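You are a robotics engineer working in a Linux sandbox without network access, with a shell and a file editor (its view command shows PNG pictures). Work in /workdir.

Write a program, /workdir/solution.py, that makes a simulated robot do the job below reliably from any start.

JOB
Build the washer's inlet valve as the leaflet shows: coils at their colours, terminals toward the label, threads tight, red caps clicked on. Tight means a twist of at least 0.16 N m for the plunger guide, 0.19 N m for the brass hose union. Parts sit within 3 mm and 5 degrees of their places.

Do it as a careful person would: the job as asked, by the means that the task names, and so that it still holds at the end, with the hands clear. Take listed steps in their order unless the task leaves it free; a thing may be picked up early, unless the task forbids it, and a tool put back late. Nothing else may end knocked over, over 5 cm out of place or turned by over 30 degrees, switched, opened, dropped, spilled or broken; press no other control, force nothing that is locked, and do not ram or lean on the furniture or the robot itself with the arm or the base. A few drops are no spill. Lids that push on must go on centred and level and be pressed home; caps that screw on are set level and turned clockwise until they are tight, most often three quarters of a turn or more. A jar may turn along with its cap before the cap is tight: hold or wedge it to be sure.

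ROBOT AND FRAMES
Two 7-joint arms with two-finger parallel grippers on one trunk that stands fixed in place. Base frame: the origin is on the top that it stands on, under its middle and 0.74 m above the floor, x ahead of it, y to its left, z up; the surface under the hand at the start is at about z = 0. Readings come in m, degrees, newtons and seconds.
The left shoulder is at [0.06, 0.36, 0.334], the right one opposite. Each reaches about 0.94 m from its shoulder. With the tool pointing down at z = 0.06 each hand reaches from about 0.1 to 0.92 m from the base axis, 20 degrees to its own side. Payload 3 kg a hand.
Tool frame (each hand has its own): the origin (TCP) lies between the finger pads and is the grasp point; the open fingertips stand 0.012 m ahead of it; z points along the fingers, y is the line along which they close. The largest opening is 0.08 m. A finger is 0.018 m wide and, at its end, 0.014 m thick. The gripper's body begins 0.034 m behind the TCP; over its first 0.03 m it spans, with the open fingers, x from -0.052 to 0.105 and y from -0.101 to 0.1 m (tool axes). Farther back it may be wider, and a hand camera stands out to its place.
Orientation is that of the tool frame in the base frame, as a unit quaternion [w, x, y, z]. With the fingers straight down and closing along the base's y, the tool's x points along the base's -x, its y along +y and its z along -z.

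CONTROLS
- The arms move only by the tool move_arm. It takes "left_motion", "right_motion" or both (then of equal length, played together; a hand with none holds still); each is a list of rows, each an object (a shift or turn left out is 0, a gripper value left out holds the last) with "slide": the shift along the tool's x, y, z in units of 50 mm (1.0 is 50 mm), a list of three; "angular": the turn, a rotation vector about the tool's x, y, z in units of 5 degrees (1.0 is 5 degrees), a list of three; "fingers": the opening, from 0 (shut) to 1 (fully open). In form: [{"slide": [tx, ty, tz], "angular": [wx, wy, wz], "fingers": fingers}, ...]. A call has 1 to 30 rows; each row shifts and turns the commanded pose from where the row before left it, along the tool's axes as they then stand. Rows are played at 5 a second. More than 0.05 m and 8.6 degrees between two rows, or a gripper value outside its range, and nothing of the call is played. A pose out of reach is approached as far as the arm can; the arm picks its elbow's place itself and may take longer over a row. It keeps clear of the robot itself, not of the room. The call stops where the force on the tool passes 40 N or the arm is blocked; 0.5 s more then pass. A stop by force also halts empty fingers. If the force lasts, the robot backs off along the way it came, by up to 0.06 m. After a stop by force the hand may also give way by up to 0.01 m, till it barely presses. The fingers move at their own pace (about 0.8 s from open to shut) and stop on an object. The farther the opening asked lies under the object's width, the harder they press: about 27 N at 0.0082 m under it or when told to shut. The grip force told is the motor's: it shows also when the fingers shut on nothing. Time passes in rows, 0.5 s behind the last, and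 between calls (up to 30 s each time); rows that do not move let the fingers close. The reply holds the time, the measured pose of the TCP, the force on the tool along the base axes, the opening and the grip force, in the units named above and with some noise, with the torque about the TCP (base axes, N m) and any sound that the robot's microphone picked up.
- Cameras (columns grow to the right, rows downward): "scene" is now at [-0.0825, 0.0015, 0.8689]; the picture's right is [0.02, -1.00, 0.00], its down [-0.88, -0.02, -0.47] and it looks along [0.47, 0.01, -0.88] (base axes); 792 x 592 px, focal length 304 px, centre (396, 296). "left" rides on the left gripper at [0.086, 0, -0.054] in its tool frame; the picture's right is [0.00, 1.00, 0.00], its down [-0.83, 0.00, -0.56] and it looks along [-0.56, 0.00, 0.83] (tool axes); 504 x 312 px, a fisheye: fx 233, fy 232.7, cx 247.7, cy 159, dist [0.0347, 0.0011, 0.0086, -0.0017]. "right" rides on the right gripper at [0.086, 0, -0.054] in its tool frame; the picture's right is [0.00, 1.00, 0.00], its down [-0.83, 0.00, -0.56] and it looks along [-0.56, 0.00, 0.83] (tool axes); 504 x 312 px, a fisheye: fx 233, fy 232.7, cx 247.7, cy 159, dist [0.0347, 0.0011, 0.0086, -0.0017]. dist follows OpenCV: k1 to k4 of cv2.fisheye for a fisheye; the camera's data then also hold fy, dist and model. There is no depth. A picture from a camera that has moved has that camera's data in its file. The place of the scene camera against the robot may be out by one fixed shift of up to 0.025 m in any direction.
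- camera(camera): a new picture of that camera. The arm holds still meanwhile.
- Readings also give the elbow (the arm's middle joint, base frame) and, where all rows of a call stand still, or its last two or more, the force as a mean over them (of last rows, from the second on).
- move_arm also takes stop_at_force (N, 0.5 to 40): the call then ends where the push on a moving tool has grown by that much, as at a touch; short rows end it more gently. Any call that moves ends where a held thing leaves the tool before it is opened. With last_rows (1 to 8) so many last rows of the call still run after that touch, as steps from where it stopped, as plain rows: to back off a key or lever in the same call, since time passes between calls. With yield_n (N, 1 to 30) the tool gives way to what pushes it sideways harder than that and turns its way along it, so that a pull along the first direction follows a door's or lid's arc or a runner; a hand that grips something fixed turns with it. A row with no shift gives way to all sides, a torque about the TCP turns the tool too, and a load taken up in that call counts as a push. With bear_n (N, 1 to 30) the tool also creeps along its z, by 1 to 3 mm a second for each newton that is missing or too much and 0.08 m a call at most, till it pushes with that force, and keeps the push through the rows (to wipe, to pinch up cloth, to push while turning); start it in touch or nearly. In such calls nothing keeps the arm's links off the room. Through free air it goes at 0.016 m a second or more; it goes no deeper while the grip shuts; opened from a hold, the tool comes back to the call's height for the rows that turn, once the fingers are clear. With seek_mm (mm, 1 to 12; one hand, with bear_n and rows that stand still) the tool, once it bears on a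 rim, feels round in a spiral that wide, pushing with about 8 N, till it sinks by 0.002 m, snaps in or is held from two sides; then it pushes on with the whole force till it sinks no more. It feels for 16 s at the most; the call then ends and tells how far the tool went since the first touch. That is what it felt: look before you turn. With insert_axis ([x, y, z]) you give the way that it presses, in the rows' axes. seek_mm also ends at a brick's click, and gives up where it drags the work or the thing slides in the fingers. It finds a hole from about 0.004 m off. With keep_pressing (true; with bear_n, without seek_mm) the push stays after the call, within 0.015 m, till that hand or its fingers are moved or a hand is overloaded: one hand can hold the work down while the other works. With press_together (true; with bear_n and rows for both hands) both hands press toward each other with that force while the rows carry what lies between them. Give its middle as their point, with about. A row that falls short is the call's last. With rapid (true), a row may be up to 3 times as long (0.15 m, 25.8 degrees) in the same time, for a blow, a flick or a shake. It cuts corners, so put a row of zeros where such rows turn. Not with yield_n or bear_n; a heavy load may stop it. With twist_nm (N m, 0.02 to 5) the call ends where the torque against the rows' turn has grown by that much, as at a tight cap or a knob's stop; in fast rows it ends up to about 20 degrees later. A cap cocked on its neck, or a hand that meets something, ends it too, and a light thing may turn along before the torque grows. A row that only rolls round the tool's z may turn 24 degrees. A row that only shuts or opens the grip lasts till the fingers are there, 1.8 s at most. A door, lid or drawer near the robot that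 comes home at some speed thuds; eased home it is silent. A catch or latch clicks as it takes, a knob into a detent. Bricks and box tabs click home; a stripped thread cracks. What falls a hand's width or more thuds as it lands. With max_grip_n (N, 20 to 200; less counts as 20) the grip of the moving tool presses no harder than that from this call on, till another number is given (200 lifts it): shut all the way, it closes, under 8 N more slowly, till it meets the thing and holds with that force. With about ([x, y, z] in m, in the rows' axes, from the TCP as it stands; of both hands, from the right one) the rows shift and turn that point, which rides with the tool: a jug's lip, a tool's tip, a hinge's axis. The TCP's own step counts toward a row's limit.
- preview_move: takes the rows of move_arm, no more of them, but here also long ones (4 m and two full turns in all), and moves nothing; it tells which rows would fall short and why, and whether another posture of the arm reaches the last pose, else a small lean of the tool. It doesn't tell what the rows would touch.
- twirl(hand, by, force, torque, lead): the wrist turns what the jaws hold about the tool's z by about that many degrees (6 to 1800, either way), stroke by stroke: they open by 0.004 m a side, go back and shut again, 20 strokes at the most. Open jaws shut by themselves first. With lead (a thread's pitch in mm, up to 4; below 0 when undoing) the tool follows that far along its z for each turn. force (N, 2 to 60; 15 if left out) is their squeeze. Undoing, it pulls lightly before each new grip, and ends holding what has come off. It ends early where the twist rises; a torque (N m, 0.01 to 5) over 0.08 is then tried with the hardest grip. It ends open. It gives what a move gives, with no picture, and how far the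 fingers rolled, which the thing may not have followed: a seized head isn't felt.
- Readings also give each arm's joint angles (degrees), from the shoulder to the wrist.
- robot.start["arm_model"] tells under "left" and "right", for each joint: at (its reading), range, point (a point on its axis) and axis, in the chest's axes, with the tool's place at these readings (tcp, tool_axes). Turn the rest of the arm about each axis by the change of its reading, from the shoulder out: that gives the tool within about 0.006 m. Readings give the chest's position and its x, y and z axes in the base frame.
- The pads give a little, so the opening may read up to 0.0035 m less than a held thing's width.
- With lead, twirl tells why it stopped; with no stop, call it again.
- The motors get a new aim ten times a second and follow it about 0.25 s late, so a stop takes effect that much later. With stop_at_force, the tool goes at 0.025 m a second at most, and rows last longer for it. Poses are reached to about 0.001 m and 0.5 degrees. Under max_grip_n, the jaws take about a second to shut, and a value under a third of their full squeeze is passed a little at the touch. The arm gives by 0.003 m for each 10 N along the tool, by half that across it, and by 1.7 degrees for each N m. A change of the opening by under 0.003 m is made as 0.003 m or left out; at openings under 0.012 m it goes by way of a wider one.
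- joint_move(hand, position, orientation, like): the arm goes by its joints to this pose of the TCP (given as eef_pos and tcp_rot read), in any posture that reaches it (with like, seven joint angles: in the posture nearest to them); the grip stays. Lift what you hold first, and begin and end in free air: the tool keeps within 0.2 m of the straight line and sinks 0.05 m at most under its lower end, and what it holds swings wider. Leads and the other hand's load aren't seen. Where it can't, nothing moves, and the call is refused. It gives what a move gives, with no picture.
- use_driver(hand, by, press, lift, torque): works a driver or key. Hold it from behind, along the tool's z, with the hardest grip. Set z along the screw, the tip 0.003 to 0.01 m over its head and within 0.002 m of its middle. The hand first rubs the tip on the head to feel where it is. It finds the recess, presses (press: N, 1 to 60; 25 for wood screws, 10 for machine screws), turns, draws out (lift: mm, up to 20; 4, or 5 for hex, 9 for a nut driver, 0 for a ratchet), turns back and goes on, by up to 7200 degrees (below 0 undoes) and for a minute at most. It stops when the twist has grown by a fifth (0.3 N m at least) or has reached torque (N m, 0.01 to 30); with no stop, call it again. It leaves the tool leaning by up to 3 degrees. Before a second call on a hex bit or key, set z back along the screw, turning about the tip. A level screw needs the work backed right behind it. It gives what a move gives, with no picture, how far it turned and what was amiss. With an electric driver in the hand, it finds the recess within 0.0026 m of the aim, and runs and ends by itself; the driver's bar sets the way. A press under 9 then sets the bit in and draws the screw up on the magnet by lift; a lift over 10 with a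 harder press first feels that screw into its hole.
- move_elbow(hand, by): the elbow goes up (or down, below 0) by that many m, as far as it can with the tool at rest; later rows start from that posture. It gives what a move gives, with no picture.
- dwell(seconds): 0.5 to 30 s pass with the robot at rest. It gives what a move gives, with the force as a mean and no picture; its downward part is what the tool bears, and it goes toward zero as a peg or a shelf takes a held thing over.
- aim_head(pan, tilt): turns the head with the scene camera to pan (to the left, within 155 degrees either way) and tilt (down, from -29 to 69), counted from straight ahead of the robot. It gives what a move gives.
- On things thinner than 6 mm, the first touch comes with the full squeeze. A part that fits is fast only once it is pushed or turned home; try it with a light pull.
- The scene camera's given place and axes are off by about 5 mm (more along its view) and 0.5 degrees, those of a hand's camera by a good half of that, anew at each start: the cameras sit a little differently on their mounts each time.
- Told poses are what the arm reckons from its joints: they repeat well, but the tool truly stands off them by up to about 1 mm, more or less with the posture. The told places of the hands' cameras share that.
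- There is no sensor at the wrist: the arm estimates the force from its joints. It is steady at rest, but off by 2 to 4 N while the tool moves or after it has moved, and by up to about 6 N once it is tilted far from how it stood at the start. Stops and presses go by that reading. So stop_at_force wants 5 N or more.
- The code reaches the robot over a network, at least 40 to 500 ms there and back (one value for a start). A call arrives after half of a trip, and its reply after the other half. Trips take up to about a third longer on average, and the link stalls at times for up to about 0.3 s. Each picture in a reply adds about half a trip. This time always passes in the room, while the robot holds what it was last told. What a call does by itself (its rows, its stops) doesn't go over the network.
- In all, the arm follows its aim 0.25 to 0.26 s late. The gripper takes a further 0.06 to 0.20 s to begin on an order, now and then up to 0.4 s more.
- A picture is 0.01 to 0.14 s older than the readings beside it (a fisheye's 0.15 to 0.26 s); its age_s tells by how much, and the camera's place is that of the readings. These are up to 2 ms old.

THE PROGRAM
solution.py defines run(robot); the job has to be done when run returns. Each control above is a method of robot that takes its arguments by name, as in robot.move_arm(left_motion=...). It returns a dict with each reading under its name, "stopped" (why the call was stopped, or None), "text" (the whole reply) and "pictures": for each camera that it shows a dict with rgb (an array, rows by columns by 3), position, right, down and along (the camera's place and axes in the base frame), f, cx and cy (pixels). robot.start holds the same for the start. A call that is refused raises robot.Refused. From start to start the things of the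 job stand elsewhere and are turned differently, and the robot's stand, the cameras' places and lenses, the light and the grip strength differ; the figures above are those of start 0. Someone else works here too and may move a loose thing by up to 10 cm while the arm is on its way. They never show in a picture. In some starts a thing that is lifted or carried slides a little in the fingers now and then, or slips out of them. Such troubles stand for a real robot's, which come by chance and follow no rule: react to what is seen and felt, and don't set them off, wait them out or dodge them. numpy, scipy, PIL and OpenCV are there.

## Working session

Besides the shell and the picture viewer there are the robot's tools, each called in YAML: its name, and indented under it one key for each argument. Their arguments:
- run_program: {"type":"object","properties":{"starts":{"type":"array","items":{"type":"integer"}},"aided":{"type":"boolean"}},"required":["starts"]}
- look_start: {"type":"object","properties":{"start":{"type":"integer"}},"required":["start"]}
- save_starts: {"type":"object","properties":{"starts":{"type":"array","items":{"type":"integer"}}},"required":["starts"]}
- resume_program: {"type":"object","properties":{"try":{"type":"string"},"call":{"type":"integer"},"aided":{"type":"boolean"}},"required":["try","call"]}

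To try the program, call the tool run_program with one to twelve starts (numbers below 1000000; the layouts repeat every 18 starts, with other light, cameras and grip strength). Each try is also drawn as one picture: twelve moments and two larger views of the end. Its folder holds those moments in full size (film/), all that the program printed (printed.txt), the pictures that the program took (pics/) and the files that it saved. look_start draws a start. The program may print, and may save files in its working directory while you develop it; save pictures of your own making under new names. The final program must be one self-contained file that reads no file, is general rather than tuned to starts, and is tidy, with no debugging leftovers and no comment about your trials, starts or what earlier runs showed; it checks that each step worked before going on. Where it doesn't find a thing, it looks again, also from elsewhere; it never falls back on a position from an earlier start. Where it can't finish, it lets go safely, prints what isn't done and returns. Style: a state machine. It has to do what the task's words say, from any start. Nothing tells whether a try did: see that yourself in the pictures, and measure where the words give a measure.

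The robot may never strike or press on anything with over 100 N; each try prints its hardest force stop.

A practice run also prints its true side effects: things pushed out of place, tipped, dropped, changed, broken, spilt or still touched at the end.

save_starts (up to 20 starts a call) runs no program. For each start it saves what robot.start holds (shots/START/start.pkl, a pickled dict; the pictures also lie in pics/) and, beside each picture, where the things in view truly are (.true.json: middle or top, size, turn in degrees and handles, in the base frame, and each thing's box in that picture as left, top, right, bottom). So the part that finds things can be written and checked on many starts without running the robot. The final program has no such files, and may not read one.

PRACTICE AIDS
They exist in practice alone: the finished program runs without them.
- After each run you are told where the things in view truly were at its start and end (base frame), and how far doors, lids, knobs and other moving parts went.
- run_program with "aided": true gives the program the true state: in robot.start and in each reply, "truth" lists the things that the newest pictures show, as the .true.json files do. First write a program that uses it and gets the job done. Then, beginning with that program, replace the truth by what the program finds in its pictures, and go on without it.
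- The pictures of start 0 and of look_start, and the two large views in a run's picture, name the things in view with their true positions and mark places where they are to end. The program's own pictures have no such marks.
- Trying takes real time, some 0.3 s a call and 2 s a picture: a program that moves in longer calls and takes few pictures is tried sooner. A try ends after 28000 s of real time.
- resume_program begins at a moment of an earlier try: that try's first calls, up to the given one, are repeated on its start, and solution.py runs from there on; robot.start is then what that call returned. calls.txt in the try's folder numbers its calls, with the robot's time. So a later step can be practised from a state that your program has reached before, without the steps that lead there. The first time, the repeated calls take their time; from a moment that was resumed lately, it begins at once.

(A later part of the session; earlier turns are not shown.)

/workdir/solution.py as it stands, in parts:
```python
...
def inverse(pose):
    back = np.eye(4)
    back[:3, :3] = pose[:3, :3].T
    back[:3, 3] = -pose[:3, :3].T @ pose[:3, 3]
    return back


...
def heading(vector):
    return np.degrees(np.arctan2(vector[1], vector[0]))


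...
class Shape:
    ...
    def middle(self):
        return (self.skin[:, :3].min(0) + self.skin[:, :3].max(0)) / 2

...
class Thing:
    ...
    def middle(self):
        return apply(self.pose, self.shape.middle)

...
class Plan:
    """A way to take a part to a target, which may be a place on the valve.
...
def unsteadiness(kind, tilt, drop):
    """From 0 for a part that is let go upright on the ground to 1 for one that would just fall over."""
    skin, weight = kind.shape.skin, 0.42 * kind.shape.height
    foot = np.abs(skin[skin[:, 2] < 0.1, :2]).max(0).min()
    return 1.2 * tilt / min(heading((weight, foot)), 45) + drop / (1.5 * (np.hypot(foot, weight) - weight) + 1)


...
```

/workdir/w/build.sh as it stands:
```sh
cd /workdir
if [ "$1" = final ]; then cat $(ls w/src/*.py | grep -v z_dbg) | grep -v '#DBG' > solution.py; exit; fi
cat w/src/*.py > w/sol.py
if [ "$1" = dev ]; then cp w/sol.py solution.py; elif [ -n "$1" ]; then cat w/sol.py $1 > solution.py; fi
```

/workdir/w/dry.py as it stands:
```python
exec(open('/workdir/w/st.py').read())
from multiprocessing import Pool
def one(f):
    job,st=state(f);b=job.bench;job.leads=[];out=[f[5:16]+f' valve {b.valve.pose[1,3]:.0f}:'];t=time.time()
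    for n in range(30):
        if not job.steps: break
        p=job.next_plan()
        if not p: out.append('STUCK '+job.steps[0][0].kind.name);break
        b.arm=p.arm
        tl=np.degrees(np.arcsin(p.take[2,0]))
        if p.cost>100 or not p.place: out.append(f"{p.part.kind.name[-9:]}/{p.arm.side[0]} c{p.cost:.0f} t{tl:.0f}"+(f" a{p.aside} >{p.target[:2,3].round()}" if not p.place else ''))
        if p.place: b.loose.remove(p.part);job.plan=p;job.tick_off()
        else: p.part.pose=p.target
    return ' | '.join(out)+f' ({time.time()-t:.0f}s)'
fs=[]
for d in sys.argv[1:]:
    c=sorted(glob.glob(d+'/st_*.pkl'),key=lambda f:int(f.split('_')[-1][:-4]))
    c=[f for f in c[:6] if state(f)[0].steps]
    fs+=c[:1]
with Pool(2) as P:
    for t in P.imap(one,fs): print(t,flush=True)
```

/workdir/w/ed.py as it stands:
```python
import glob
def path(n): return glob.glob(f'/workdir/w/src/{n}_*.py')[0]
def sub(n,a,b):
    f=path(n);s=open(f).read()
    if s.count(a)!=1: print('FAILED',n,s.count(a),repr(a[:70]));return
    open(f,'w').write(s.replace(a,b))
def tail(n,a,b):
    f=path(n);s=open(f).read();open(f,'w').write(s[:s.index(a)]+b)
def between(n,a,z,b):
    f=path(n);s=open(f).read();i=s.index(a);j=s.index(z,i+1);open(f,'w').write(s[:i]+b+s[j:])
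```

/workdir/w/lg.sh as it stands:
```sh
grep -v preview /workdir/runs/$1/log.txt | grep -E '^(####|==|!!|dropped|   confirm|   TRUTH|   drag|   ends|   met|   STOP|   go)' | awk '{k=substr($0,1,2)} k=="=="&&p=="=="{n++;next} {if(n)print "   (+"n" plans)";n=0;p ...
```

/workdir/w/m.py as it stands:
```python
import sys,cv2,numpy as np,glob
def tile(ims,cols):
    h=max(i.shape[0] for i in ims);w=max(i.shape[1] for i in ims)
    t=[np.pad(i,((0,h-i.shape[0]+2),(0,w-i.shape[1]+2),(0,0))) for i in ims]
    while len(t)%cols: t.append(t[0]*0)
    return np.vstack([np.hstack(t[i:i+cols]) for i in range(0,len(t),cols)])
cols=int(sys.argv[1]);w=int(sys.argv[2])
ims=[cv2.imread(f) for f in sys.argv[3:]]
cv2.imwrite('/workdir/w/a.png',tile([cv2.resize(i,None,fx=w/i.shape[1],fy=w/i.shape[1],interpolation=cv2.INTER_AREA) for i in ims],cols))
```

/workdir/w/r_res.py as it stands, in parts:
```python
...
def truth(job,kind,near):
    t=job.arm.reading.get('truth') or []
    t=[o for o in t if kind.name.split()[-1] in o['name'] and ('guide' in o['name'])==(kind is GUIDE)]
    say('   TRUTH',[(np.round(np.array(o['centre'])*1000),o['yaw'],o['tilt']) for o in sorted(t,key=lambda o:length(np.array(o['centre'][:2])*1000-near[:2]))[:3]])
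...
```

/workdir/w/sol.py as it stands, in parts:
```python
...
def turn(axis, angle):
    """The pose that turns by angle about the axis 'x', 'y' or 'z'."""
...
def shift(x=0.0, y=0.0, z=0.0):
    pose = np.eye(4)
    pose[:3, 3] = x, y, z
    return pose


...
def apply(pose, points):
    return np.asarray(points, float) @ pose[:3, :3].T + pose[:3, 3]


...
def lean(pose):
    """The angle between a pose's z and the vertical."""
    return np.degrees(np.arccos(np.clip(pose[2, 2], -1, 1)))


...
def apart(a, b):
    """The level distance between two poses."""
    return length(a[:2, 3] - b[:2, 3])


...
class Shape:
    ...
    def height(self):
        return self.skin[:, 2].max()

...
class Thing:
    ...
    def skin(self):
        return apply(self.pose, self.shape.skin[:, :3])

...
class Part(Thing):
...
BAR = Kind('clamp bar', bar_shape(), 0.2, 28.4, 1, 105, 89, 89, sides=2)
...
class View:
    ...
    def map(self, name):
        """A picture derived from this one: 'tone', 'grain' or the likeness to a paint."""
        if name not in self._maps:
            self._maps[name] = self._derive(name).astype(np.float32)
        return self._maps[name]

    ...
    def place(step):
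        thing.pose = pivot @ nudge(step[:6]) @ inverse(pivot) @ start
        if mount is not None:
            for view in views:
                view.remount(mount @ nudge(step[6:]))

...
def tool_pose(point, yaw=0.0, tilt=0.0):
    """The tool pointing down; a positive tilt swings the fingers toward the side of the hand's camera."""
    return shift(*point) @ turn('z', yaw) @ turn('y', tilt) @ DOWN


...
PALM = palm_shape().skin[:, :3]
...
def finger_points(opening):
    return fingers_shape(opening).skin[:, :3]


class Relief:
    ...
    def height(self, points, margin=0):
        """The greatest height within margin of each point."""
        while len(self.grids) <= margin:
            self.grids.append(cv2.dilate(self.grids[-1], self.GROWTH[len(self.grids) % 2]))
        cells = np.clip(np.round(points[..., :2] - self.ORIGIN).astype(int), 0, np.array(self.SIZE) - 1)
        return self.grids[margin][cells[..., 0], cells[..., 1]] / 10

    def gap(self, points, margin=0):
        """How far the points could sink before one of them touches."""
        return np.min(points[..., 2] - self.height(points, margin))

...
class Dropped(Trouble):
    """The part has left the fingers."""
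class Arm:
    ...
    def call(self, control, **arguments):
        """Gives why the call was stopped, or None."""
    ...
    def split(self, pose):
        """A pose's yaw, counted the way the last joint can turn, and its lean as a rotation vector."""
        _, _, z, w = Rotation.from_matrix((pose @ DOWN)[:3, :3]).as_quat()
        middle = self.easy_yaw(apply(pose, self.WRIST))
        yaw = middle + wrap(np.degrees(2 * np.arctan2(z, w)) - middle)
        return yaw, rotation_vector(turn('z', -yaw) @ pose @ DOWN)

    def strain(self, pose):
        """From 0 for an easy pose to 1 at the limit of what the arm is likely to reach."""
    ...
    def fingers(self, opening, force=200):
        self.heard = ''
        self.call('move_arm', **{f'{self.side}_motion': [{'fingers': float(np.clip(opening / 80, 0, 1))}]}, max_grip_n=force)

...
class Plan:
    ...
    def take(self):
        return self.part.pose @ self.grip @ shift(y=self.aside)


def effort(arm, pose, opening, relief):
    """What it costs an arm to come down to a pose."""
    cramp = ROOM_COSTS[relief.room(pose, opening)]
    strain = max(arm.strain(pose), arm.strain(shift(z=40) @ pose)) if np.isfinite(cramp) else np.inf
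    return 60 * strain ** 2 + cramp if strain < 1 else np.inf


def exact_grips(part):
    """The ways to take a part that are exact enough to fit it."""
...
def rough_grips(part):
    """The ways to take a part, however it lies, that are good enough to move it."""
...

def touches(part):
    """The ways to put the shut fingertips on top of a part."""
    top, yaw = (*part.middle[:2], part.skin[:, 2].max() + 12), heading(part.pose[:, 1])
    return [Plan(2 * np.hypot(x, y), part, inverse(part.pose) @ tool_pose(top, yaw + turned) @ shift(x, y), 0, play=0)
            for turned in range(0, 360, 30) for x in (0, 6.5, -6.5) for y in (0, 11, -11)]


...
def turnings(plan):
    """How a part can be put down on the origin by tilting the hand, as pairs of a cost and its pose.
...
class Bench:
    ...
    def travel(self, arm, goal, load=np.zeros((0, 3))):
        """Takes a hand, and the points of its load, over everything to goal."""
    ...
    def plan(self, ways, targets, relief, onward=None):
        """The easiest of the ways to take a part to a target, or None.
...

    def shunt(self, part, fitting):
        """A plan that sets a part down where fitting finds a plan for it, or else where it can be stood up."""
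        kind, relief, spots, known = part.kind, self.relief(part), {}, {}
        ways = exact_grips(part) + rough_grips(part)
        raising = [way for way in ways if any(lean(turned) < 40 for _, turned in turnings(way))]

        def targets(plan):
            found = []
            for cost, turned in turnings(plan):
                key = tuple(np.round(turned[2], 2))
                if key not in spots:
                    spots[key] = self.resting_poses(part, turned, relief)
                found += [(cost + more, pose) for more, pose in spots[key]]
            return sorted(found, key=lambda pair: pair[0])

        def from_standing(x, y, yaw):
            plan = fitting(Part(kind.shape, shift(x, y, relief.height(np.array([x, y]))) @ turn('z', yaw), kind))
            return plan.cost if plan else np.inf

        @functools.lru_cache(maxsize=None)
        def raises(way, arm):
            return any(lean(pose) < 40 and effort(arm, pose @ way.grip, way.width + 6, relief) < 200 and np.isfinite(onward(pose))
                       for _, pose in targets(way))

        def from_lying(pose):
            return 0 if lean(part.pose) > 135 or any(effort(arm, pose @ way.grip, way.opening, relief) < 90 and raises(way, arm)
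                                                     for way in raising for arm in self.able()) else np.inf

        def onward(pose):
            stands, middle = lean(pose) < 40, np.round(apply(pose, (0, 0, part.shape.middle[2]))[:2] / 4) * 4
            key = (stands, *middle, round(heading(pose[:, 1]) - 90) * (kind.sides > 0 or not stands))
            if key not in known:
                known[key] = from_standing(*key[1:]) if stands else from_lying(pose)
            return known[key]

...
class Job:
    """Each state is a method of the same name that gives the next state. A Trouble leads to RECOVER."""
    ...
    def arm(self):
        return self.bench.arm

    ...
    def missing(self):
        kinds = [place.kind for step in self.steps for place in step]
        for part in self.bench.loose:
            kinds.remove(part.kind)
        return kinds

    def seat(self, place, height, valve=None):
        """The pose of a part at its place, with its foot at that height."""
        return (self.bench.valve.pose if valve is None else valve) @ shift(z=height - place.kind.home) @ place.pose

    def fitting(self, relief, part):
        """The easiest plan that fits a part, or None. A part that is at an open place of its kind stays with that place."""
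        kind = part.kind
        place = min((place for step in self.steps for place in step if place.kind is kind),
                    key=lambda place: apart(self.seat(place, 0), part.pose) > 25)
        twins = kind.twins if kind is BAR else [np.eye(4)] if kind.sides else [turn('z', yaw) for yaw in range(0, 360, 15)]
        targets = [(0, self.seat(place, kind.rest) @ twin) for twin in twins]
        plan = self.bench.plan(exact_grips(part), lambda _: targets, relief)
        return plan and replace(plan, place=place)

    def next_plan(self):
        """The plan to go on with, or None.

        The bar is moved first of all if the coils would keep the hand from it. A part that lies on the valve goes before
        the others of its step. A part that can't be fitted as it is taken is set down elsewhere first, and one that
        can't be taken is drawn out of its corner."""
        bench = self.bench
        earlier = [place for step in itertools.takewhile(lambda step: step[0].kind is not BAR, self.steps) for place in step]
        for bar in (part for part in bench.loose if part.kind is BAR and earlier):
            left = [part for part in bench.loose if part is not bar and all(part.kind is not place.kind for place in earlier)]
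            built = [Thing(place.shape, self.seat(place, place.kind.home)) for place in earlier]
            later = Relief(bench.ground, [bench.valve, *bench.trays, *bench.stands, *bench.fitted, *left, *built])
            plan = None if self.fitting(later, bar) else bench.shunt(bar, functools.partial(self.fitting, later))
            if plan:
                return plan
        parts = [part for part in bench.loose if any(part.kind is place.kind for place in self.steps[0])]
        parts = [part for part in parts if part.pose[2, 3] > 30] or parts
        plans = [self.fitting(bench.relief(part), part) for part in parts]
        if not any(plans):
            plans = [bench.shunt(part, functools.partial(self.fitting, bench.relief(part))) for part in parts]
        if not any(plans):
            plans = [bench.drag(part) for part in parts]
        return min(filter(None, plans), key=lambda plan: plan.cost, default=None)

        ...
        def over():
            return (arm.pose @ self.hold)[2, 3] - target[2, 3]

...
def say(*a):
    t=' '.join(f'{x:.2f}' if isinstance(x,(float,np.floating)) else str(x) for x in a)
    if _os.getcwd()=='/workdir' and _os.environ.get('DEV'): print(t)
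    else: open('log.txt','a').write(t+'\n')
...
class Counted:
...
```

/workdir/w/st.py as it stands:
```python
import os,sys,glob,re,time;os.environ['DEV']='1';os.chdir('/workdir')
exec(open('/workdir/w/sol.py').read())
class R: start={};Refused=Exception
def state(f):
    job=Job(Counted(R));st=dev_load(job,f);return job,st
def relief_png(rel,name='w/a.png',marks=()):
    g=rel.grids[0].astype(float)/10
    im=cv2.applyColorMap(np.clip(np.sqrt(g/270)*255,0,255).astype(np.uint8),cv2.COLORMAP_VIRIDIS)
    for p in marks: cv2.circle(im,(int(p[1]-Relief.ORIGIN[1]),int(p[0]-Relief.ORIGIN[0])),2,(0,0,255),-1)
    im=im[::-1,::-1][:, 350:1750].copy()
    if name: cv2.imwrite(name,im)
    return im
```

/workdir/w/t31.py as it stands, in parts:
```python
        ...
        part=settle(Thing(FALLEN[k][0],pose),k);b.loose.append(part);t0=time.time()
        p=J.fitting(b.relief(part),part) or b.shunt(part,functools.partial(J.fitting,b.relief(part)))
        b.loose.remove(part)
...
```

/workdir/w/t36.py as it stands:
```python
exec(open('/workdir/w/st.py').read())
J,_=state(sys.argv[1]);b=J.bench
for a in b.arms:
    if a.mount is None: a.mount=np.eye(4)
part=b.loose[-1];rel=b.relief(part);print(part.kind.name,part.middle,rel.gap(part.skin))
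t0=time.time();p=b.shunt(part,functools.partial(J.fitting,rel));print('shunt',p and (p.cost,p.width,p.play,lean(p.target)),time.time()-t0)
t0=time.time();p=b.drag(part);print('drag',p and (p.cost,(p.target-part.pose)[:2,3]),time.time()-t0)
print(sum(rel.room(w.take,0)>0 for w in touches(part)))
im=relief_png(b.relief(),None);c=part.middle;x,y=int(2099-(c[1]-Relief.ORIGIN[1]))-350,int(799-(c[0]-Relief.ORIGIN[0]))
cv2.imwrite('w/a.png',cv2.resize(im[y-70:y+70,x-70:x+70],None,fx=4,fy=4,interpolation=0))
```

```bash
cd /workdir/w; python3 - <<'E'
from ed import *
sub('h','''def touches(part):''','''def fitting_grips(part):
    """The ways to take a part from which it can be fitted. A round one that lies is fitted with the hand tilted far over."""
    if part.upright or part.kind.sides:
        return exact_grips(part)
    return [replace(way, cost=way.cost + 4 * (180 - lean(way.grip))) for way in rough_grips(part)
            if lean(way.grip) > 98 and abs(way.grip[2, 1]) < 0.05 and abs(way.width - part.kind.width) < 2.5]


def touches(part):''')
sub('i',"plan = self.bench.plan(exact_grips(part), lambda _: targets, relief)","plan = self.bench.plan(fitting_grips(part), lambda _: targets, relief)")
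E
cd ..; bash w/build.sh; timeout 550 python3 -u w/t31.py runs/043_start24/st_50.pkl "plunger:230,20,90,70" "plunger:300,100,90,30" "plunger:230,20,90,170" "red cap:230,-40,90,0" "red cap:230,-40,90,120" "flow limiter:230,20,90,70" "flow limiter:230,20,90,200" "plunger guide:210,0,105,-100" "strainer:230,60,101,0"  "diaphragm:230,30,102,0" "diaphragm:230,30,102,150" "hose union:220,30,103,50"
```

```text
plunger:230,20,90,70 6s right cost 1159 w 34 lean 90>90 yaw 160>210 tilt -0>-0 to [232.4 -14.2   4.8]
plunger:230,20,90,70 1s left cost 527 w 10 lean 90>0 yaw -60>-45 tilt -10>80 to [364.1  58.2  51. ]
plunger:300,100,90,30 7s right cost 1076 w 10 lean 90>90 yaw 210>210 tilt -0>-0 to [209.2  -8.    4.8]
plunger:300,100,90,30 2s left cost 597 w 10 lean 90>0 yaw -150>-45 tilt -10>80 to [364.1  58.2  51. ]
plunger:230,20,90,170 1s left cost 546 w 10 lean 90>0 yaw -10>-45 tilt -10>80 to [364.1  58.2  51. ]
red cap:230,-40,90,0 1s left cost 448 w 16 lean 90>0 yaw 0>15 tilt 22>-68 to [364.2 102.2  94. ]
red cap:230,-40,90,120 1s right cost 660 w 16 lean 90>0 yaw 120>135 tilt 22>-68 to [364.2 102.2  94. ]
flow limiter:230,20,90,70 20s left cost 335 w 18 lean 90>8 yaw -110>-60 tilt -20>62 to [184.7 -40.8   1.3]
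flow limiter:230,20,90,70 1s right cost 5 w 18 lean 0>0 yaw 0>-0 tilt -0>-0 to [302.    0.3  36. ]
flow limiter:230,20,90,200 25s right cost 279 w 18 lean 90>18 yaw 20>60 tilt -10>62 to [165.8  23.7   2.8]
flow limiter:230,20,90,200 1s right cost 29 w 18 lean 0>0 yaw 0>-0 tilt 12>12 to [302.    0.3  36. ]
plunger guide:210,0,105,-100 14s right cost 496 w 15 lean 105>33 yaw 80>60 tilt -10>62 to [230.   -9.    9.2]
plunger guide:210,0,105,-100 0s right cost 1 w 16 lean 0>0 yaw 15>15 tilt -0>-0 to [364.1  58.2  49. ]
strainer:230,60,101,0 6s right cost 1076 w 14 lean 101>101 yaw 0>30 tilt -0>-0 to [196.3  -3.8  10.4]
strainer:230,60,101,0 15s left cost 478 w 14 lean 101>26 yaw -150>-60 tilt -20>55 to [205.8 -62.8   2.6]
strainer:230,60,101,0 0s right cost 3 w 14 lean 0>0 yaw 0>-0 tilt -0>-0 to [302.    0.3  55. ]
diaphragm:230,30,102,0 20s right cost 608 w 15 lean 102>37 yaw 180>60 tilt -10>55 to [165.7  23.6   6. ]
diaphragm:230,30,102,0 0s left cost 57 w 16 lean 0>0 yaw -15>-45 tilt 12>12 to [364.1  58.2  46. ]
diaphragm:230,30,102,150 26s left cost 442 w 15 lean 102>27 yaw -30>-30 tilt -20>55 to [146.  -60.6   4.5]
diaphragm:230,30,102,150 1s right cost 63 w 16 lean 0>0 yaw 0>-30 tilt 22>22 to [364.1  58.2  46. ]
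hose union:220,30,103,50 16s left cost 597 w 26 lean 103>31 yaw -130>-60 tilt -10>62 to [210.1 -50.3   8.9]
hose union:220,30,103,50 0s right cost 1 w 26 lean 0>0 yaw 15>15 tilt -0>-0 to [302.    0.3  46. ]
```

```bash
cd /workdir/w; python3 - <<'E'
from ed import *
sub('h','''        return self.part.pose @ self.grip @ shift(y=self.aside)
''','''        return self.part.pose @ self.grip @ shift(y=self.aside)

    @property
    def true(self):
        """Whether the fingers hold a round part squarely across, and from above once it stands."""
        kind = self.part.kind
        return not kind.sides and lean(self.grip) > 98 and abs(self.grip[2, 1]) < 0.05 and abs(self.width - kind.width) < 2.5
''')
between('h','def fitting_grips(part):','def touches(part):','''def fitting_grips(part):
    """The ways to take a part from which it can be fitted. A round one that lies is fitted with the hand tilted far over."""
    return exact_grips(part) or [replace(way, cost=way.cost + 4 * (180 - lean(way.grip))) for way in rough_grips(part) if way.true]


''')
between('h','    def shunt(self, part, fitting):','        def targets(plan):','''    def fitting(self, part, seats, relief):
        """The easiest plan that takes a part to one of the seats, or None."""
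        return self.plan(fitting_grips(part), lambda _: [(0, seat) for seat in seats], relief)

    def shunt(self, part, seats, later):
        """A plan that sets a part down where it can be taken to one of the seats, or else where it can be stood up.

        later is the relief at the time when it is to be fitted."""
        kind, relief, spots, known = part.kind, self.relief(part), {}, {}
        ways = exact_grips(part) + rough_grips(part)
        raising = [way for way in ways if way.true or any(lean(turned) < 40 for _, turned in turnings(way))]

''')
sub('h',"plan = fitting(Part(kind.shape, shift(x, y, relief.height(np.array([x, y]))) @ turn('z', yaw), kind))","plan = self.fitting(Part(kind.shape, shift(x, y, relief.height(np.array([x, y]))) @ turn('z', yaw), kind), seats, later)")
between('h','        def raises(way, arm):','        def from_lying(','''        def raises(way, arm):
            def clear(pose):
                return effort(arm, pose @ way.grip, way.width + 6, relief) < 200

            return (way.true and any(map(clear, seats))) or any(lean(pose) < 40 and clear(pose) and np.isfinite(onward(pose))
                                                                for _, pose in targets(way))

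''')
between('i','    def fitting(self, relief, part):','    def next_plan(self):','''    def place_for(self, part):
        """The next open place of a part's kind. A part that is at such a place stays with it."""
        return min((place for step in self.steps for place in step if place.kind is part.kind),
                   key=lambda place: apart(self.seat(place, 0), part.pose) > 25)

    def seats(self, part):
        """The poses in which a part may come to rest at its place."""
        kind = part.kind
        twins = kind.twins if kind is BAR else [np.eye(4)] if kind.sides else [turn('z', yaw) for yaw in range(0, 360, 15)]
        return [self.seat(self.place_for(part), kind.rest) @ twin for twin in twins]

''')
sub('i',"plan = None if self.fitting(later, bar) else bench.shunt(bar, functools.partial(self.fitting, later))","plan = None if bench.fitting(bar, self.seats(bar), later) else bench.shunt(bar, self.seats(bar), later)")
between('i',"        plans = [self.fitting(bench.relief(part), part) for part in parts]","        if not any(plans):\n            plans = [bench.drag","""        plans = [bench.fitting(part, self.seats(part), bench.relief(part)) for part in parts]
        plans = [replace(plan, place=self.place_for(plan.part)) for plan in plans if plan]
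        if not any(plans):
            plans = [bench.shunt(part, self.seats(part), bench.relief(part)) for part in parts]
""")
E
cd ..; sed -i 's/p=J.fitting(b.relief(part),part) or b.shunt(part,functools.partial(J.fitting,b.relief(part)))/p=b.fitting(part,J.seats(part),b.relief(part));p=replace(p,place=1) if p else b.shunt(part,J.seats(part),b.relief(part))/' w/t31.py; sed -i 's/b.shunt(part,functools.partial(J.fitting,rel))/b.shunt(part,J.seats(part),rel)/' w/t36.py
bash w/build.sh;  timeout 300 python3 -u w/mock.py runs/043_start24/st_50.pkl "plunger:230,20,90,70" "red cap:430,-150,90,20" 2>&1 | tail; timeout 250 python3 w/dry.py runs/043_start2* runs/049_start1[347]
```

```text
10s !! INSERT: mock
40s == [212] plunger t0 right cost 133 at [224.2   4.    4.8] lean 90>90 yaw 190>190 tilt -0>-0 aside 0 to [236.6 -42.3   4.8] q3 0.70
65s == [241] plunger t0 right cost 139 at [224.2   4.    4.8] lean 90>90 yaw 10>10 tilt -0>-0 aside 0 to [236.6 -42.3   4.8] q3 0.70
91s == [271] plunger t0 right cost 139 at [224.2   4.    4.8] lean 90>90 yaw 160>160 tilt -0>-0 aside 0 to [236.6 -42.3   4.8] q3 0.70
119s == [300] plunger t0 right cost 150 at [224.2   4.    4.8] lean 90>90 yaw 40>40 tilt -0>-0 aside 0 to [236.6 -42.3   4.8] q3 0.70
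149s == [329] plunger t0 right cost 153 at [224.2   4.    4.8] lean 90>90 yaw 220>220 tilt -0>-0 aside 0 to [236.6 -42.3   4.8] q3 0.70
179s == [358] plunger t0 right cost 156 at [224.2   4.    4.8] lean 90>90 yaw 160>160 tilt -0>-0 aside 0 to [246.8 -18.6   4.8] q3 0.70
207s == [387] plunger t0 right cost 157 at [224.2   4.    4.8] lean 90>90 yaw 160>160 tilt -0>-0 aside 0 to [236.6 -42.3   4.8] q3 0.70
239s == [416] plunger t0 right cost 158 at [224.2   4.    4.8] lean 90>90 yaw 190>190 tilt -0>-0 aside 0 to [236.6 -42.3   4.8] q3 0.70
273s == [445] plunger t0 right cost 158 at [224.2   4.    4.8] lean 90>90 yaw 190>190 tilt -0>-0 aside 0 to [246.8 -18.6   4.8] q3 0.70
043_start24 valve 0: | clamp bar/r c25 t-0 a0 >[208. -27.] (16s)
043_start25 valve -0: | clamp bar/l c51 t-0 a-7 >[196.  20.] | diaphragm/l c101 t32 | diaphragm/l c155 t47 (16s)
043_start26 valve 0: | clamp bar/l c125 t-0 a-14 >[210.  32.] | diaphragm/l c128 t40 | reen coil/r c195 t47 a0 >[172. -40.] (22s)
043_start27 valve 1: | clamp bar/l c60 t-0 a-14 >[209. -27.] | diaphragm/l c132 t32 | diaphragm/l c228 t47 | ger guide/r c109 t40 | reen coil/r c150 t47 a0 >[171.  41.] (18s)
049_start13 valve 1: (0s)
049_start14 valve -0: (0s)
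049_start17 valve 1: (0s)
```

```bash
cd /workdir; timeout 400 python3 -u w/mock.py runs/043_start24/st_50.pkl "plunger:300,100,90,30" "red cap:430,-150,90,20" "strainer:300,90,101,0" "diaphragm:310,90,102,0" 2>&1 | tail -20
```

```text
INSERT: mock
6s !! INSERT: mock
35s == [146] diaphragm t0 right cost 1173 at [303.2  90.   21.9] lean 102>102 yaw 0>180 tilt -0>-0 aside 0 to [249.3 -59.5  10.4] q3 0.70
70s == [185] diaphragm t0 right cost 420 at [249.3 -59.5  10.4] lean 102>27 yaw -0>60 tilt -20>55 aside 0 to [185.4  62.8   4.5] q3 0.70
INSERT: mock
85s !! INSERT: mock
130s == [325] plunger t0 right cost 1177 at [285.3  91.5  16.3] lean 90>90 yaw 30>90 tilt -10>-10 aside 0 to [163.9 -36.4   5. ] q3 0.70
172s == [364] plunger t0 left cost 647 at [163.9 -36.4   5. ] lean 90>18 yaw -90>-60 tilt -10>62 aside 0 to [166.5 -23.9   1.5] q3 5.70
INSERT: mock
194s !! INSERT: mock
206s == [839] red cap t0 right cost 1161 at [ 423.  -152.6    7.8] lean 90>90 yaw 110>120 tilt -0>-0 aside 0 to [196.8  -3.6   7.8] q3 0.70
217s == [880] red cap t0 right cost 410 at [196.8  -3.6   7.8] lean 90>0 yaw 30>105 tilt 22>-68 aside 0 to [ 363.7 -101.8   94. ] q3 0.70
INSERT: mock
219s !! INSERT: mock
235s == [957] strainer t0 right cost 1200 at [289.7  90.   21.9] lean 101>101 yaw 0>60 tilt -10>-10 aside 0 to [199.5 -27.   10.4] q3 0.70
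263s == [995] strainer t0 left cost 619 at [199.5 -27.   10.4] lean 101>26 yaw -120>-60 tilt -20>55 aside 0 to [185.8 -42.8   2.6] q3 5.70
The inlet valve is built.
```

```bash
cd /workdir; cat > w/r_full.py <<'E'
exec(open('/workdir/w/r_res.py').read().split('def run(')[0])
_insert,_search=Job.insert,Job.search
WANT=None
def insert(job):
    global WANT
    kind=job.plan.part.kind;b=job.bench;arm=job.arm
    if WANT is None: WANT=list(DROPS[int(job.robot.start['left_eef_pos'][0]*1e4)%len(DROPS)]);say('#### drops',WANT)
    if kind.name not in WANT: return _insert(job)
    WANT.remove(kind.name);rng=np.random.default_rng(job.robot.n)
    rel=b.relief();load=apply(job.hold,kind.shape.skin[:,:3]);yaw=arm.split(arm.pose)[0]
    for i in range(200):
        share=rng.uniform(0.1,0.9);p=job.origin[:3,3]*(1-share)+job.plan.target[:3,3]*share+rng.normal(0,25,3)
        goal=tool_pose((p[0],p[1],200),yaw+rng.uniform(-60,60),55)
        goal=shift(z=16-rel.gap(apply(goal,np.vstack([PALM,finger_points(30),load])),9))@goal
        if goal[2,3]<75 and arm.strain(goal)<0.5: break
    try: b.travel(arm,goal,load)
    except Trouble as t: say('no tilt',t)
    arm.fingers(70);say('dropped at',arm.pose[:3,3]);arm.call('dwell',seconds=3)
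    raise Dropped('test')
def search(job):
    kinds=job.missing();s=_search(job)
    for k in kinds[:1]: truth(job,k,job.arm.pose[:3,3])
    return s
Job.insert,Job.search=insert,search
DROPS=[('plunger','red cap')]
def run(robot):
    Job(Counted(robot)).run()
E
bash w/build.sh w/r_full.py
```

```text
(no output)
```

run_program:
  starts: [11,28]
  aided: true

```text
start 11: the program ran to its end; ended at 501 s after 254 calls; force stops 0; side effects: none; picture: runs/050_start11/film.png
truly, at the start (base frame, m): rubber diaphragm middle [0.244, 0.307, 0.011], turned 74.0 degrees; blue coil middle [0.353, -0.262, 0.017], turned -92.0 degrees; rubber diaphragm middle [0.288, 0.294, 0.011], turned 74.0 degrees; yellow coil middle [0.428, -0.273, 0.017], turned -106.0 degrees; rubber diaphragm middle [0.332, 0.281, 0.011], turned 74.0 degrees; steel plunger middle [0.341, 0.21, 0.021], turned 74.0 degrees; green coil middle [0.278, -0.248, 0.017], turned -96.0 degrees; clamp bar middle [0.474, -0.002, 0.017], turned -86.0 degrees; flow limiter middle [0.383, 0.267, 0.017], turned 74.0 degrees; mesh strainer middle [0.408, 0.191, 0.015], turned 74.0 degrees; plunger guide middle [0.286, -0.183, 0.033], turned 80.0 degrees; plunger guide middle [0.351, -0.194, 0.033], turned 80.0 degrees; plunger guide middle [0.416, -0.206, 0.033], turned 80.0 degrees; push cap middle [0.483, -0.217, 0.012], turned 80.0 degrees; push cap middle [0.48, -0.278, 0.012], turned 80.0 degrees; brass hose union middle [0.433, 0.252, 0.032], turned 74.0 degrees
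truly, at the end (base frame, m): rubber diaphragm middle [0.365, -0.058, 0.053], turned 67.0 degrees; steel plunger middle [0.364, 0.001, 0.068], turned 74.0 degrees; blue coil middle [0.353, -0.262, 0.017], turned -92.0 degrees; rubber diaphragm middle [0.364, 0.0, 0.053], turned 79.0 degrees; steel plunger middle [0.365, 0.059, 0.068], turned 74.0 degrees; yellow coil middle [0.428, -0.273, 0.017], turned -106.0 degrees; rubber diaphragm middle [0.365, 0.059, 0.053], turned 78.0 degrees; steel plunger middle [0.386, 0.137, 0.005], turned -74.0 degrees; green coil middle [0.278, -0.248, 0.017], turned -96.0 degrees; clamp bar middle [0.208, -0.028, 0.003], turned -105.0 degrees; flow limiter middle [0.383, 0.266, 0.017], turned 74.0 degrees; mesh strainer middle [0.408, 0.19, 0.015], turned 74.0 degrees; plunger guide middle [0.286, -0.183, 0.033], turned 80.0 degrees; plunger guide middle [0.351, -0.194, 0.033], turned 80.0 degrees; plunger guide middle [0.416, -0.206, 0.033], turned 80.0 degrees; push cap middle [0.483, -0.217, 0.012], turned 80.0 degrees
INSERT: test
The next part is not found or can not be taken.
Not done: plunger, plunger guide, plunger guide, plunger guide, blue coil, yellow coil, green coil, clamp bar, red cap, red cap, flow limiter, strainer, hose union

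start 28: the program ran to its end; ended at 1904 s after 905 calls; force stops 0; side effects: none; picture: runs/050_start28/film.png
truly, at the start (base frame, m): rubber diaphragm middle [0.28, 0.349, 0.011], turned 91.0 degrees; steel plunger middle [0.301, 0.284, 0.021], turned 91.0 degrees; blue coil middle [0.276, -0.196, 0.017], turned -94.0 degrees; rubber diaphragm middle [0.326, 0.35, 0.011], turned 91.0 degrees; steel plunger middle [0.351, 0.284, 0.021], turned 91.0 degrees; yellow coil middle [0.35, -0.21, 0.017], turned -108.0 degrees; rubber diaphragm middle [0.372, 0.351, 0.011], turned 91.0 degrees; steel plunger middle [0.401, 0.285, 0.021], turned 91.0 degrees; green coil middle [0.201, -0.179, 0.017], turned -98.0 degrees; clamp bar middle [0.471, 0.073, 0.017], turned -99.0 degrees; flow limiter middle [0.425, 0.351, 0.017], turned 91.0 degrees; mesh strainer middle [0.471, 0.286, 0.015], turned 91.0 degrees; plunger guide middle [0.212, -0.115, 0.033], turned 78.0 degrees; plunger guide middle [0.276, -0.128, 0.033], turned 78.0 degrees; plunger guide middle [0.341, -0.142, 0.033], turned 78.0 degrees; push cap middle [0.407, -0.156, 0.012], turned 78.0 degrees
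truly, at the end (base frame, m): blue coil middle [0.358, 0.158, 0.076], turned -90.0 degrees; yellow coil middle [0.359, 0.099, 0.076], turned -89.0 degrees; green coil middle [0.359, 0.042, 0.076], turned -90.0 degrees; clamp bar middle [0.365, 0.1, 0.092], turned -90.0 degrees; plunger guide middle [0.365, 0.042, 0.071], turned 78.0 degrees; plunger guide middle [0.365, 0.1, 0.071], turned 78.0 degrees; plunger guide middle [0.365, 0.158, 0.071], turned 79.0 degrees; push cap middle [0.365, 0.202, 0.102], turned 78.0 degrees; push cap middle [0.365, -0.002, 0.102], turned -74.0 degrees; brass hose union middle [0.303, 0.1, 0.069], turned 91.0 degrees; drain pump leaflet middle [0.612, 0.66, 0.133], turned -90.0 degrees; yellow tea towel middle [0.604, -0.75, 0.028], its own corners [[0.588, -0.779, 0.001], [0.546, -0.833, 0.008], [0.63, -0.811, 0.001], [0.623, -0.581, 0.001]], 21% lying open; grey seal tray middle [0.375, 0.321, 0.007], turned -89.0 degrees
INSERT: test
INSERT: test
The inlet valve is built.
```

```bash
cd /workdir; for s in 11 28; do echo; bash w/lg.sh 050_start$s 200 | grep -v -E '^   (drag)' | grep -v 'lean 0>0' ; done
```

```text
   (+1 plans)
#### drops ['plunger', 'red cap']
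   (+2 plans)
dropped at [390.7 157.3  66.6]
!! INSERT: test
   confirm 0.20@[385.4 136.7  12.3]/3 0.18@[384.1 135.9  14.5]/177 0.28@[383.3 136.5  16.1]/4 0.40@[386.2 136.5   5.4]/88 0.32@[385.9 136.4   7.1]/97 0.15@[380.  134.7  18.1]/11
   confirm 0.43@[386.  136.7   5.4]/89 0.43@[386.1 136.7   5.5]/91 0.24@[380.6 139.2  16.7]/3 0.43@[386.  136.7   5.4]/89 0.35@[385.6 136.7   7.3]/83 0.34@[385.6 136.7   7.3]/97
   TRUTH [(array([386., 137.,   5.]), -74.0, 90), (array([293., 224.,  21.]), 74.0, 0), (array([245., 238.,  21.]), 74.0, 0)]

   (+1 plans)
#### drops ['plunger', 'red cap']
   (+2 plans)
dropped at [400.6 284.3 339.9]
!! INSERT: test
   confirm 0.36@[400.8 286.   20.4]/1 0.34@[400.8 286.   20.4]/179 0.65@[401.  285.9  20.4]/0 0.06@[397.2 288.6   7.6]/88 0.27@[400.8 286.8  22.5]/9 0.24@[400.7 286.3  21.8]/9
   TRUTH [(array([401., 286.,  21.]), 92.0, 0), (array([351., 284.,  21.]), 91.0, 0), (array([301., 284.,  21.]), 91.0, 0)]
   (+11 plans)
dropped at [ 359.6 -109.7   51.8]
!! INSERT: test
   confirm 0.06@[372.1 -81.1   8.7]/1 0.06@[371.3 -82.5   7.5]/178 0.06@[371.3 -82.7   7.3]/2 0.13@[369.3 -84.2   6.4]/86 0.06@[371.3 -82.6   7.4]/178 0.11@[370.6 -81.9   8.8]/85 0.08@[371.2 -80.1  10
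   TRUTH [(array([ 407., -156.,   12.]), 78.0, 0)]
   confirm 0.43@[281.2 -51.6   8.1]/87 0.42@[281.2 -51.7   7.9]/94 0.20@[279.4 -49.2   7.1]/2 0.43@[282.  -51.7   7.3]/90 0.23@[282.5 -53.    6.5]/175 0.38@[281.3 -51.8   8.4]/87 0.39@[281.3 -51.7   8
   TRUTH [(array([ 407., -156.,   12.]), 78.0, 0)]
   (+1 plans)
   ends 0.46 0.46
```

```bash
cd /workdir; bash w/lg.sh 050_start28 200 | tail -8; grep -n "red cap" runs/050_start28/log.txt | tail -3 | cut -c1-200; sed -n '/lean 87>0/,+16p;/lean 90>0/,+16p' runs/050_start28/log.txt | cut -c1-200; f=$(ls runs/050_start11/st_* | sort -t_ -k3 -n | tail -1); echo $f; python3 w/t36.py $f;  cp w/a.png w/b.png; python3 w/m.py 4 300 w/b.png $(ls runs/050_start11/dbg_*confirm* | tail -3)
```

```text
   confirm 0.06@[372.1 -81.1   8.7]/1 0.06@[371.3 -82.5   7.5]/178 0.06@[371.3 -82.7   7.3]/2 0.13@[369.3 -84.2   6.4]/86 0.06@[371.3 -82.6   7.4]/178 0.11@[370.6 -81.9   8.8]/85 0.08@[371.2 -80.1  10
   TRUTH [(array([ 407., -156.,   12.]), 78.0, 0)]
   confirm 0.43@[281.2 -51.6   8.1]/87 0.42@[281.2 -51.7   7.9]/94 0.20@[279.4 -49.2   7.1]/2 0.43@[282.  -51.7   7.3]/90 0.23@[282.5 -53.    6.5]/175 0.38@[281.3 -51.8   8.4]/87 0.39@[281.3 -51.7   8
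   TRUTH [(array([ 407., -156.,   12.]), 78.0, 0)]
== [702] red cap t1518 left cost 10 at [ 407.3 -155.1    4. ] lean 0>0 yaw 0>-0 tilt -0>-0 aside 0 to [364.8 202.9  94. ] q3 -47.70
   (+1 plans)
   ends 0.46 0.46
== [750] flow limiter t1594 left cost 3 at [425.1 352.    4. ] lean 0>0 yaw -150>-180 tilt -0>-0 aside 0 to [302.6 101.   36. ] q3 -19.10
226:search red cap [324.5 -59.    0. ] 0.30@[281. -51.   7.]/89 0.04@[278. -39.   7.]/88 0.04@[271. -54.   6.]/82 0.02@[284. -63.   8.]/87 0.00@[291. -41.  10.]/89
229:== [702] red cap t1518 left cost 10 at [ 407.3 -155.1    4. ] lean 0>0 yaw 0>-0 tilt -0>-0 aside 0 to [364.8 202.9  94. ] q3 -47.70
240:== [726] red cap t1556 left cost 498 at [287.2 -47.1   7.6] lean 87>0 yaw -143>-165 tilt 22>-65 aside 0 to [364.5  -1.1  94. ] q3 -110.20
== [726] red cap t1556 left cost 498 at [287.2 -47.1   7.6] lean 87>0 yaw -143>-165 tilt 22>-65 aside 0 to [364.5  -1.1  94. ] q3 -110.20
   locate [(0.54, array([ 0. , -0. ,  0.2, -2.4,  0. ,  0.1]))] []
   ends 0.46 0.46
   grasp 0.46 refit [-0.4  0.3 -0.1  0.   0.   0. ] off [-0.6 -0.2 -0.3  0.1 -0.2 -0. ]
   width 15.10 15.51 19.50
   in hand 0.58 0.56 [ 0.2  0.1 -0.2  0.  -2.8  0. ] 15.10 19.70
   rises [31  0  0  0  0  0  0  2  5  6  7 12 31 39 31 11  3]
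   in hand 0.58 0.37 [ 0.1 -0.1  0.5 -0.  -2.   0. ] 15.10 19.50
   valve [ 0.4 -0.2 -0.6  0.   0.   0.1]
   touch 10.43 [-1.7 -0.3] [-3.2, 2.8, 4.1] True 
   rises [16  0  0  0  0  2  0  0  0  0  0  2 16 21  7  0  0]
   in hand 0.32 0.16 [ 0.2 -0.1  0.1 -0.  -0.7  0. ] 15.10 19.80
   seek 1.93 [-1.7 -0.2] stopped in row 10 (left hand): it sank and bears again, or is held from two sides; the commanded pose is now the measured one snap
   check 0.74 0.37 [-0.3  0.2  0.9  0.   0.   0. ]
== [750] flow limiter t1594 left cost 3 at [425.1 352.    4. ] lean 0>0 yaw -150>-180 tilt -0>-0 aside 0 to [302.6 101.   36. ] q3 -19.10
   locate [(0.8, array([-1.2, -0.7,  0. ,  0. ,  0. ,  0. ]))] []
   grasp 0.66 refit [0.6 0.3 1.  0.  0.  0. ] off [ 0.5  0.7  1.4  0.3  0.2 -0. ]
runs/050_start11/st_250.pkl
plunger [386.1 136.7   5.5] 0.18217858558923083
shunt None 2.0704872608184814
drag None 15.261868715286255
0
```

View /workdir/w/a.png

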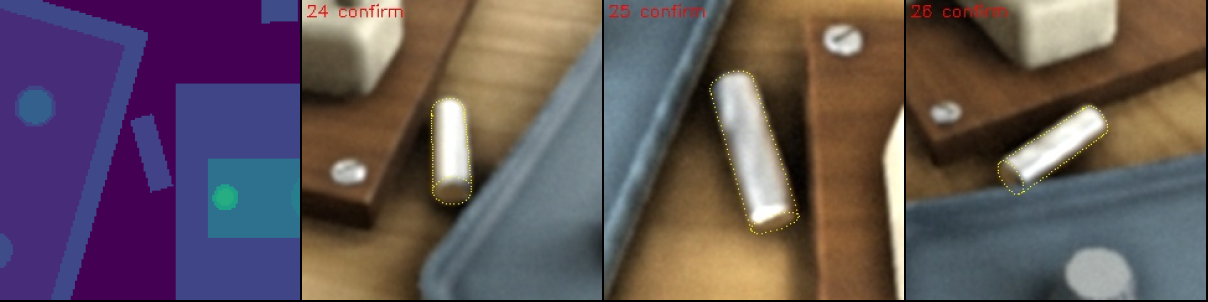

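```bash
cd /workdir/w; python3 - <<'E'
from ed import *
between('h','def touches(part):','def unsteadiness(','''def touches(part):
    """The ways to put the shut fingertips, flat or with an edge, on top of a part."""
    top, yaw = (*part.middle[:2], part.skin[:, 2].max()), heading(part.pose[:, 1])
    return [Plan(2 * np.hypot(x, y) + tilt, part, inverse(part.pose) @ tool_pose(top, yaw + turned, tilt) @ shift(x, y, -12), 0, play=0)
            for turned in range(0, 360, 30) for tilt, x in ((0, 0), (0, 6.5), (0, -6.5), (20, 9), (35, 9)) for y in (0, 11, -11)]


''')
E
cd ..; bash w/build.sh dev; python3 w/t36.py runs/050_start11/st_250.pkl; python3 -m pyflakes solution.py 2>&1 | head -5
```

```text
plunger [386.1 136.7   5.5] 0.18217858558923083
shunt None 2.4091455936431885
drag (np.float64(296.2461702685497), array([-46.4,  12.4])) 15.514626741409302
12
python3.13: No module named pyflakes
```

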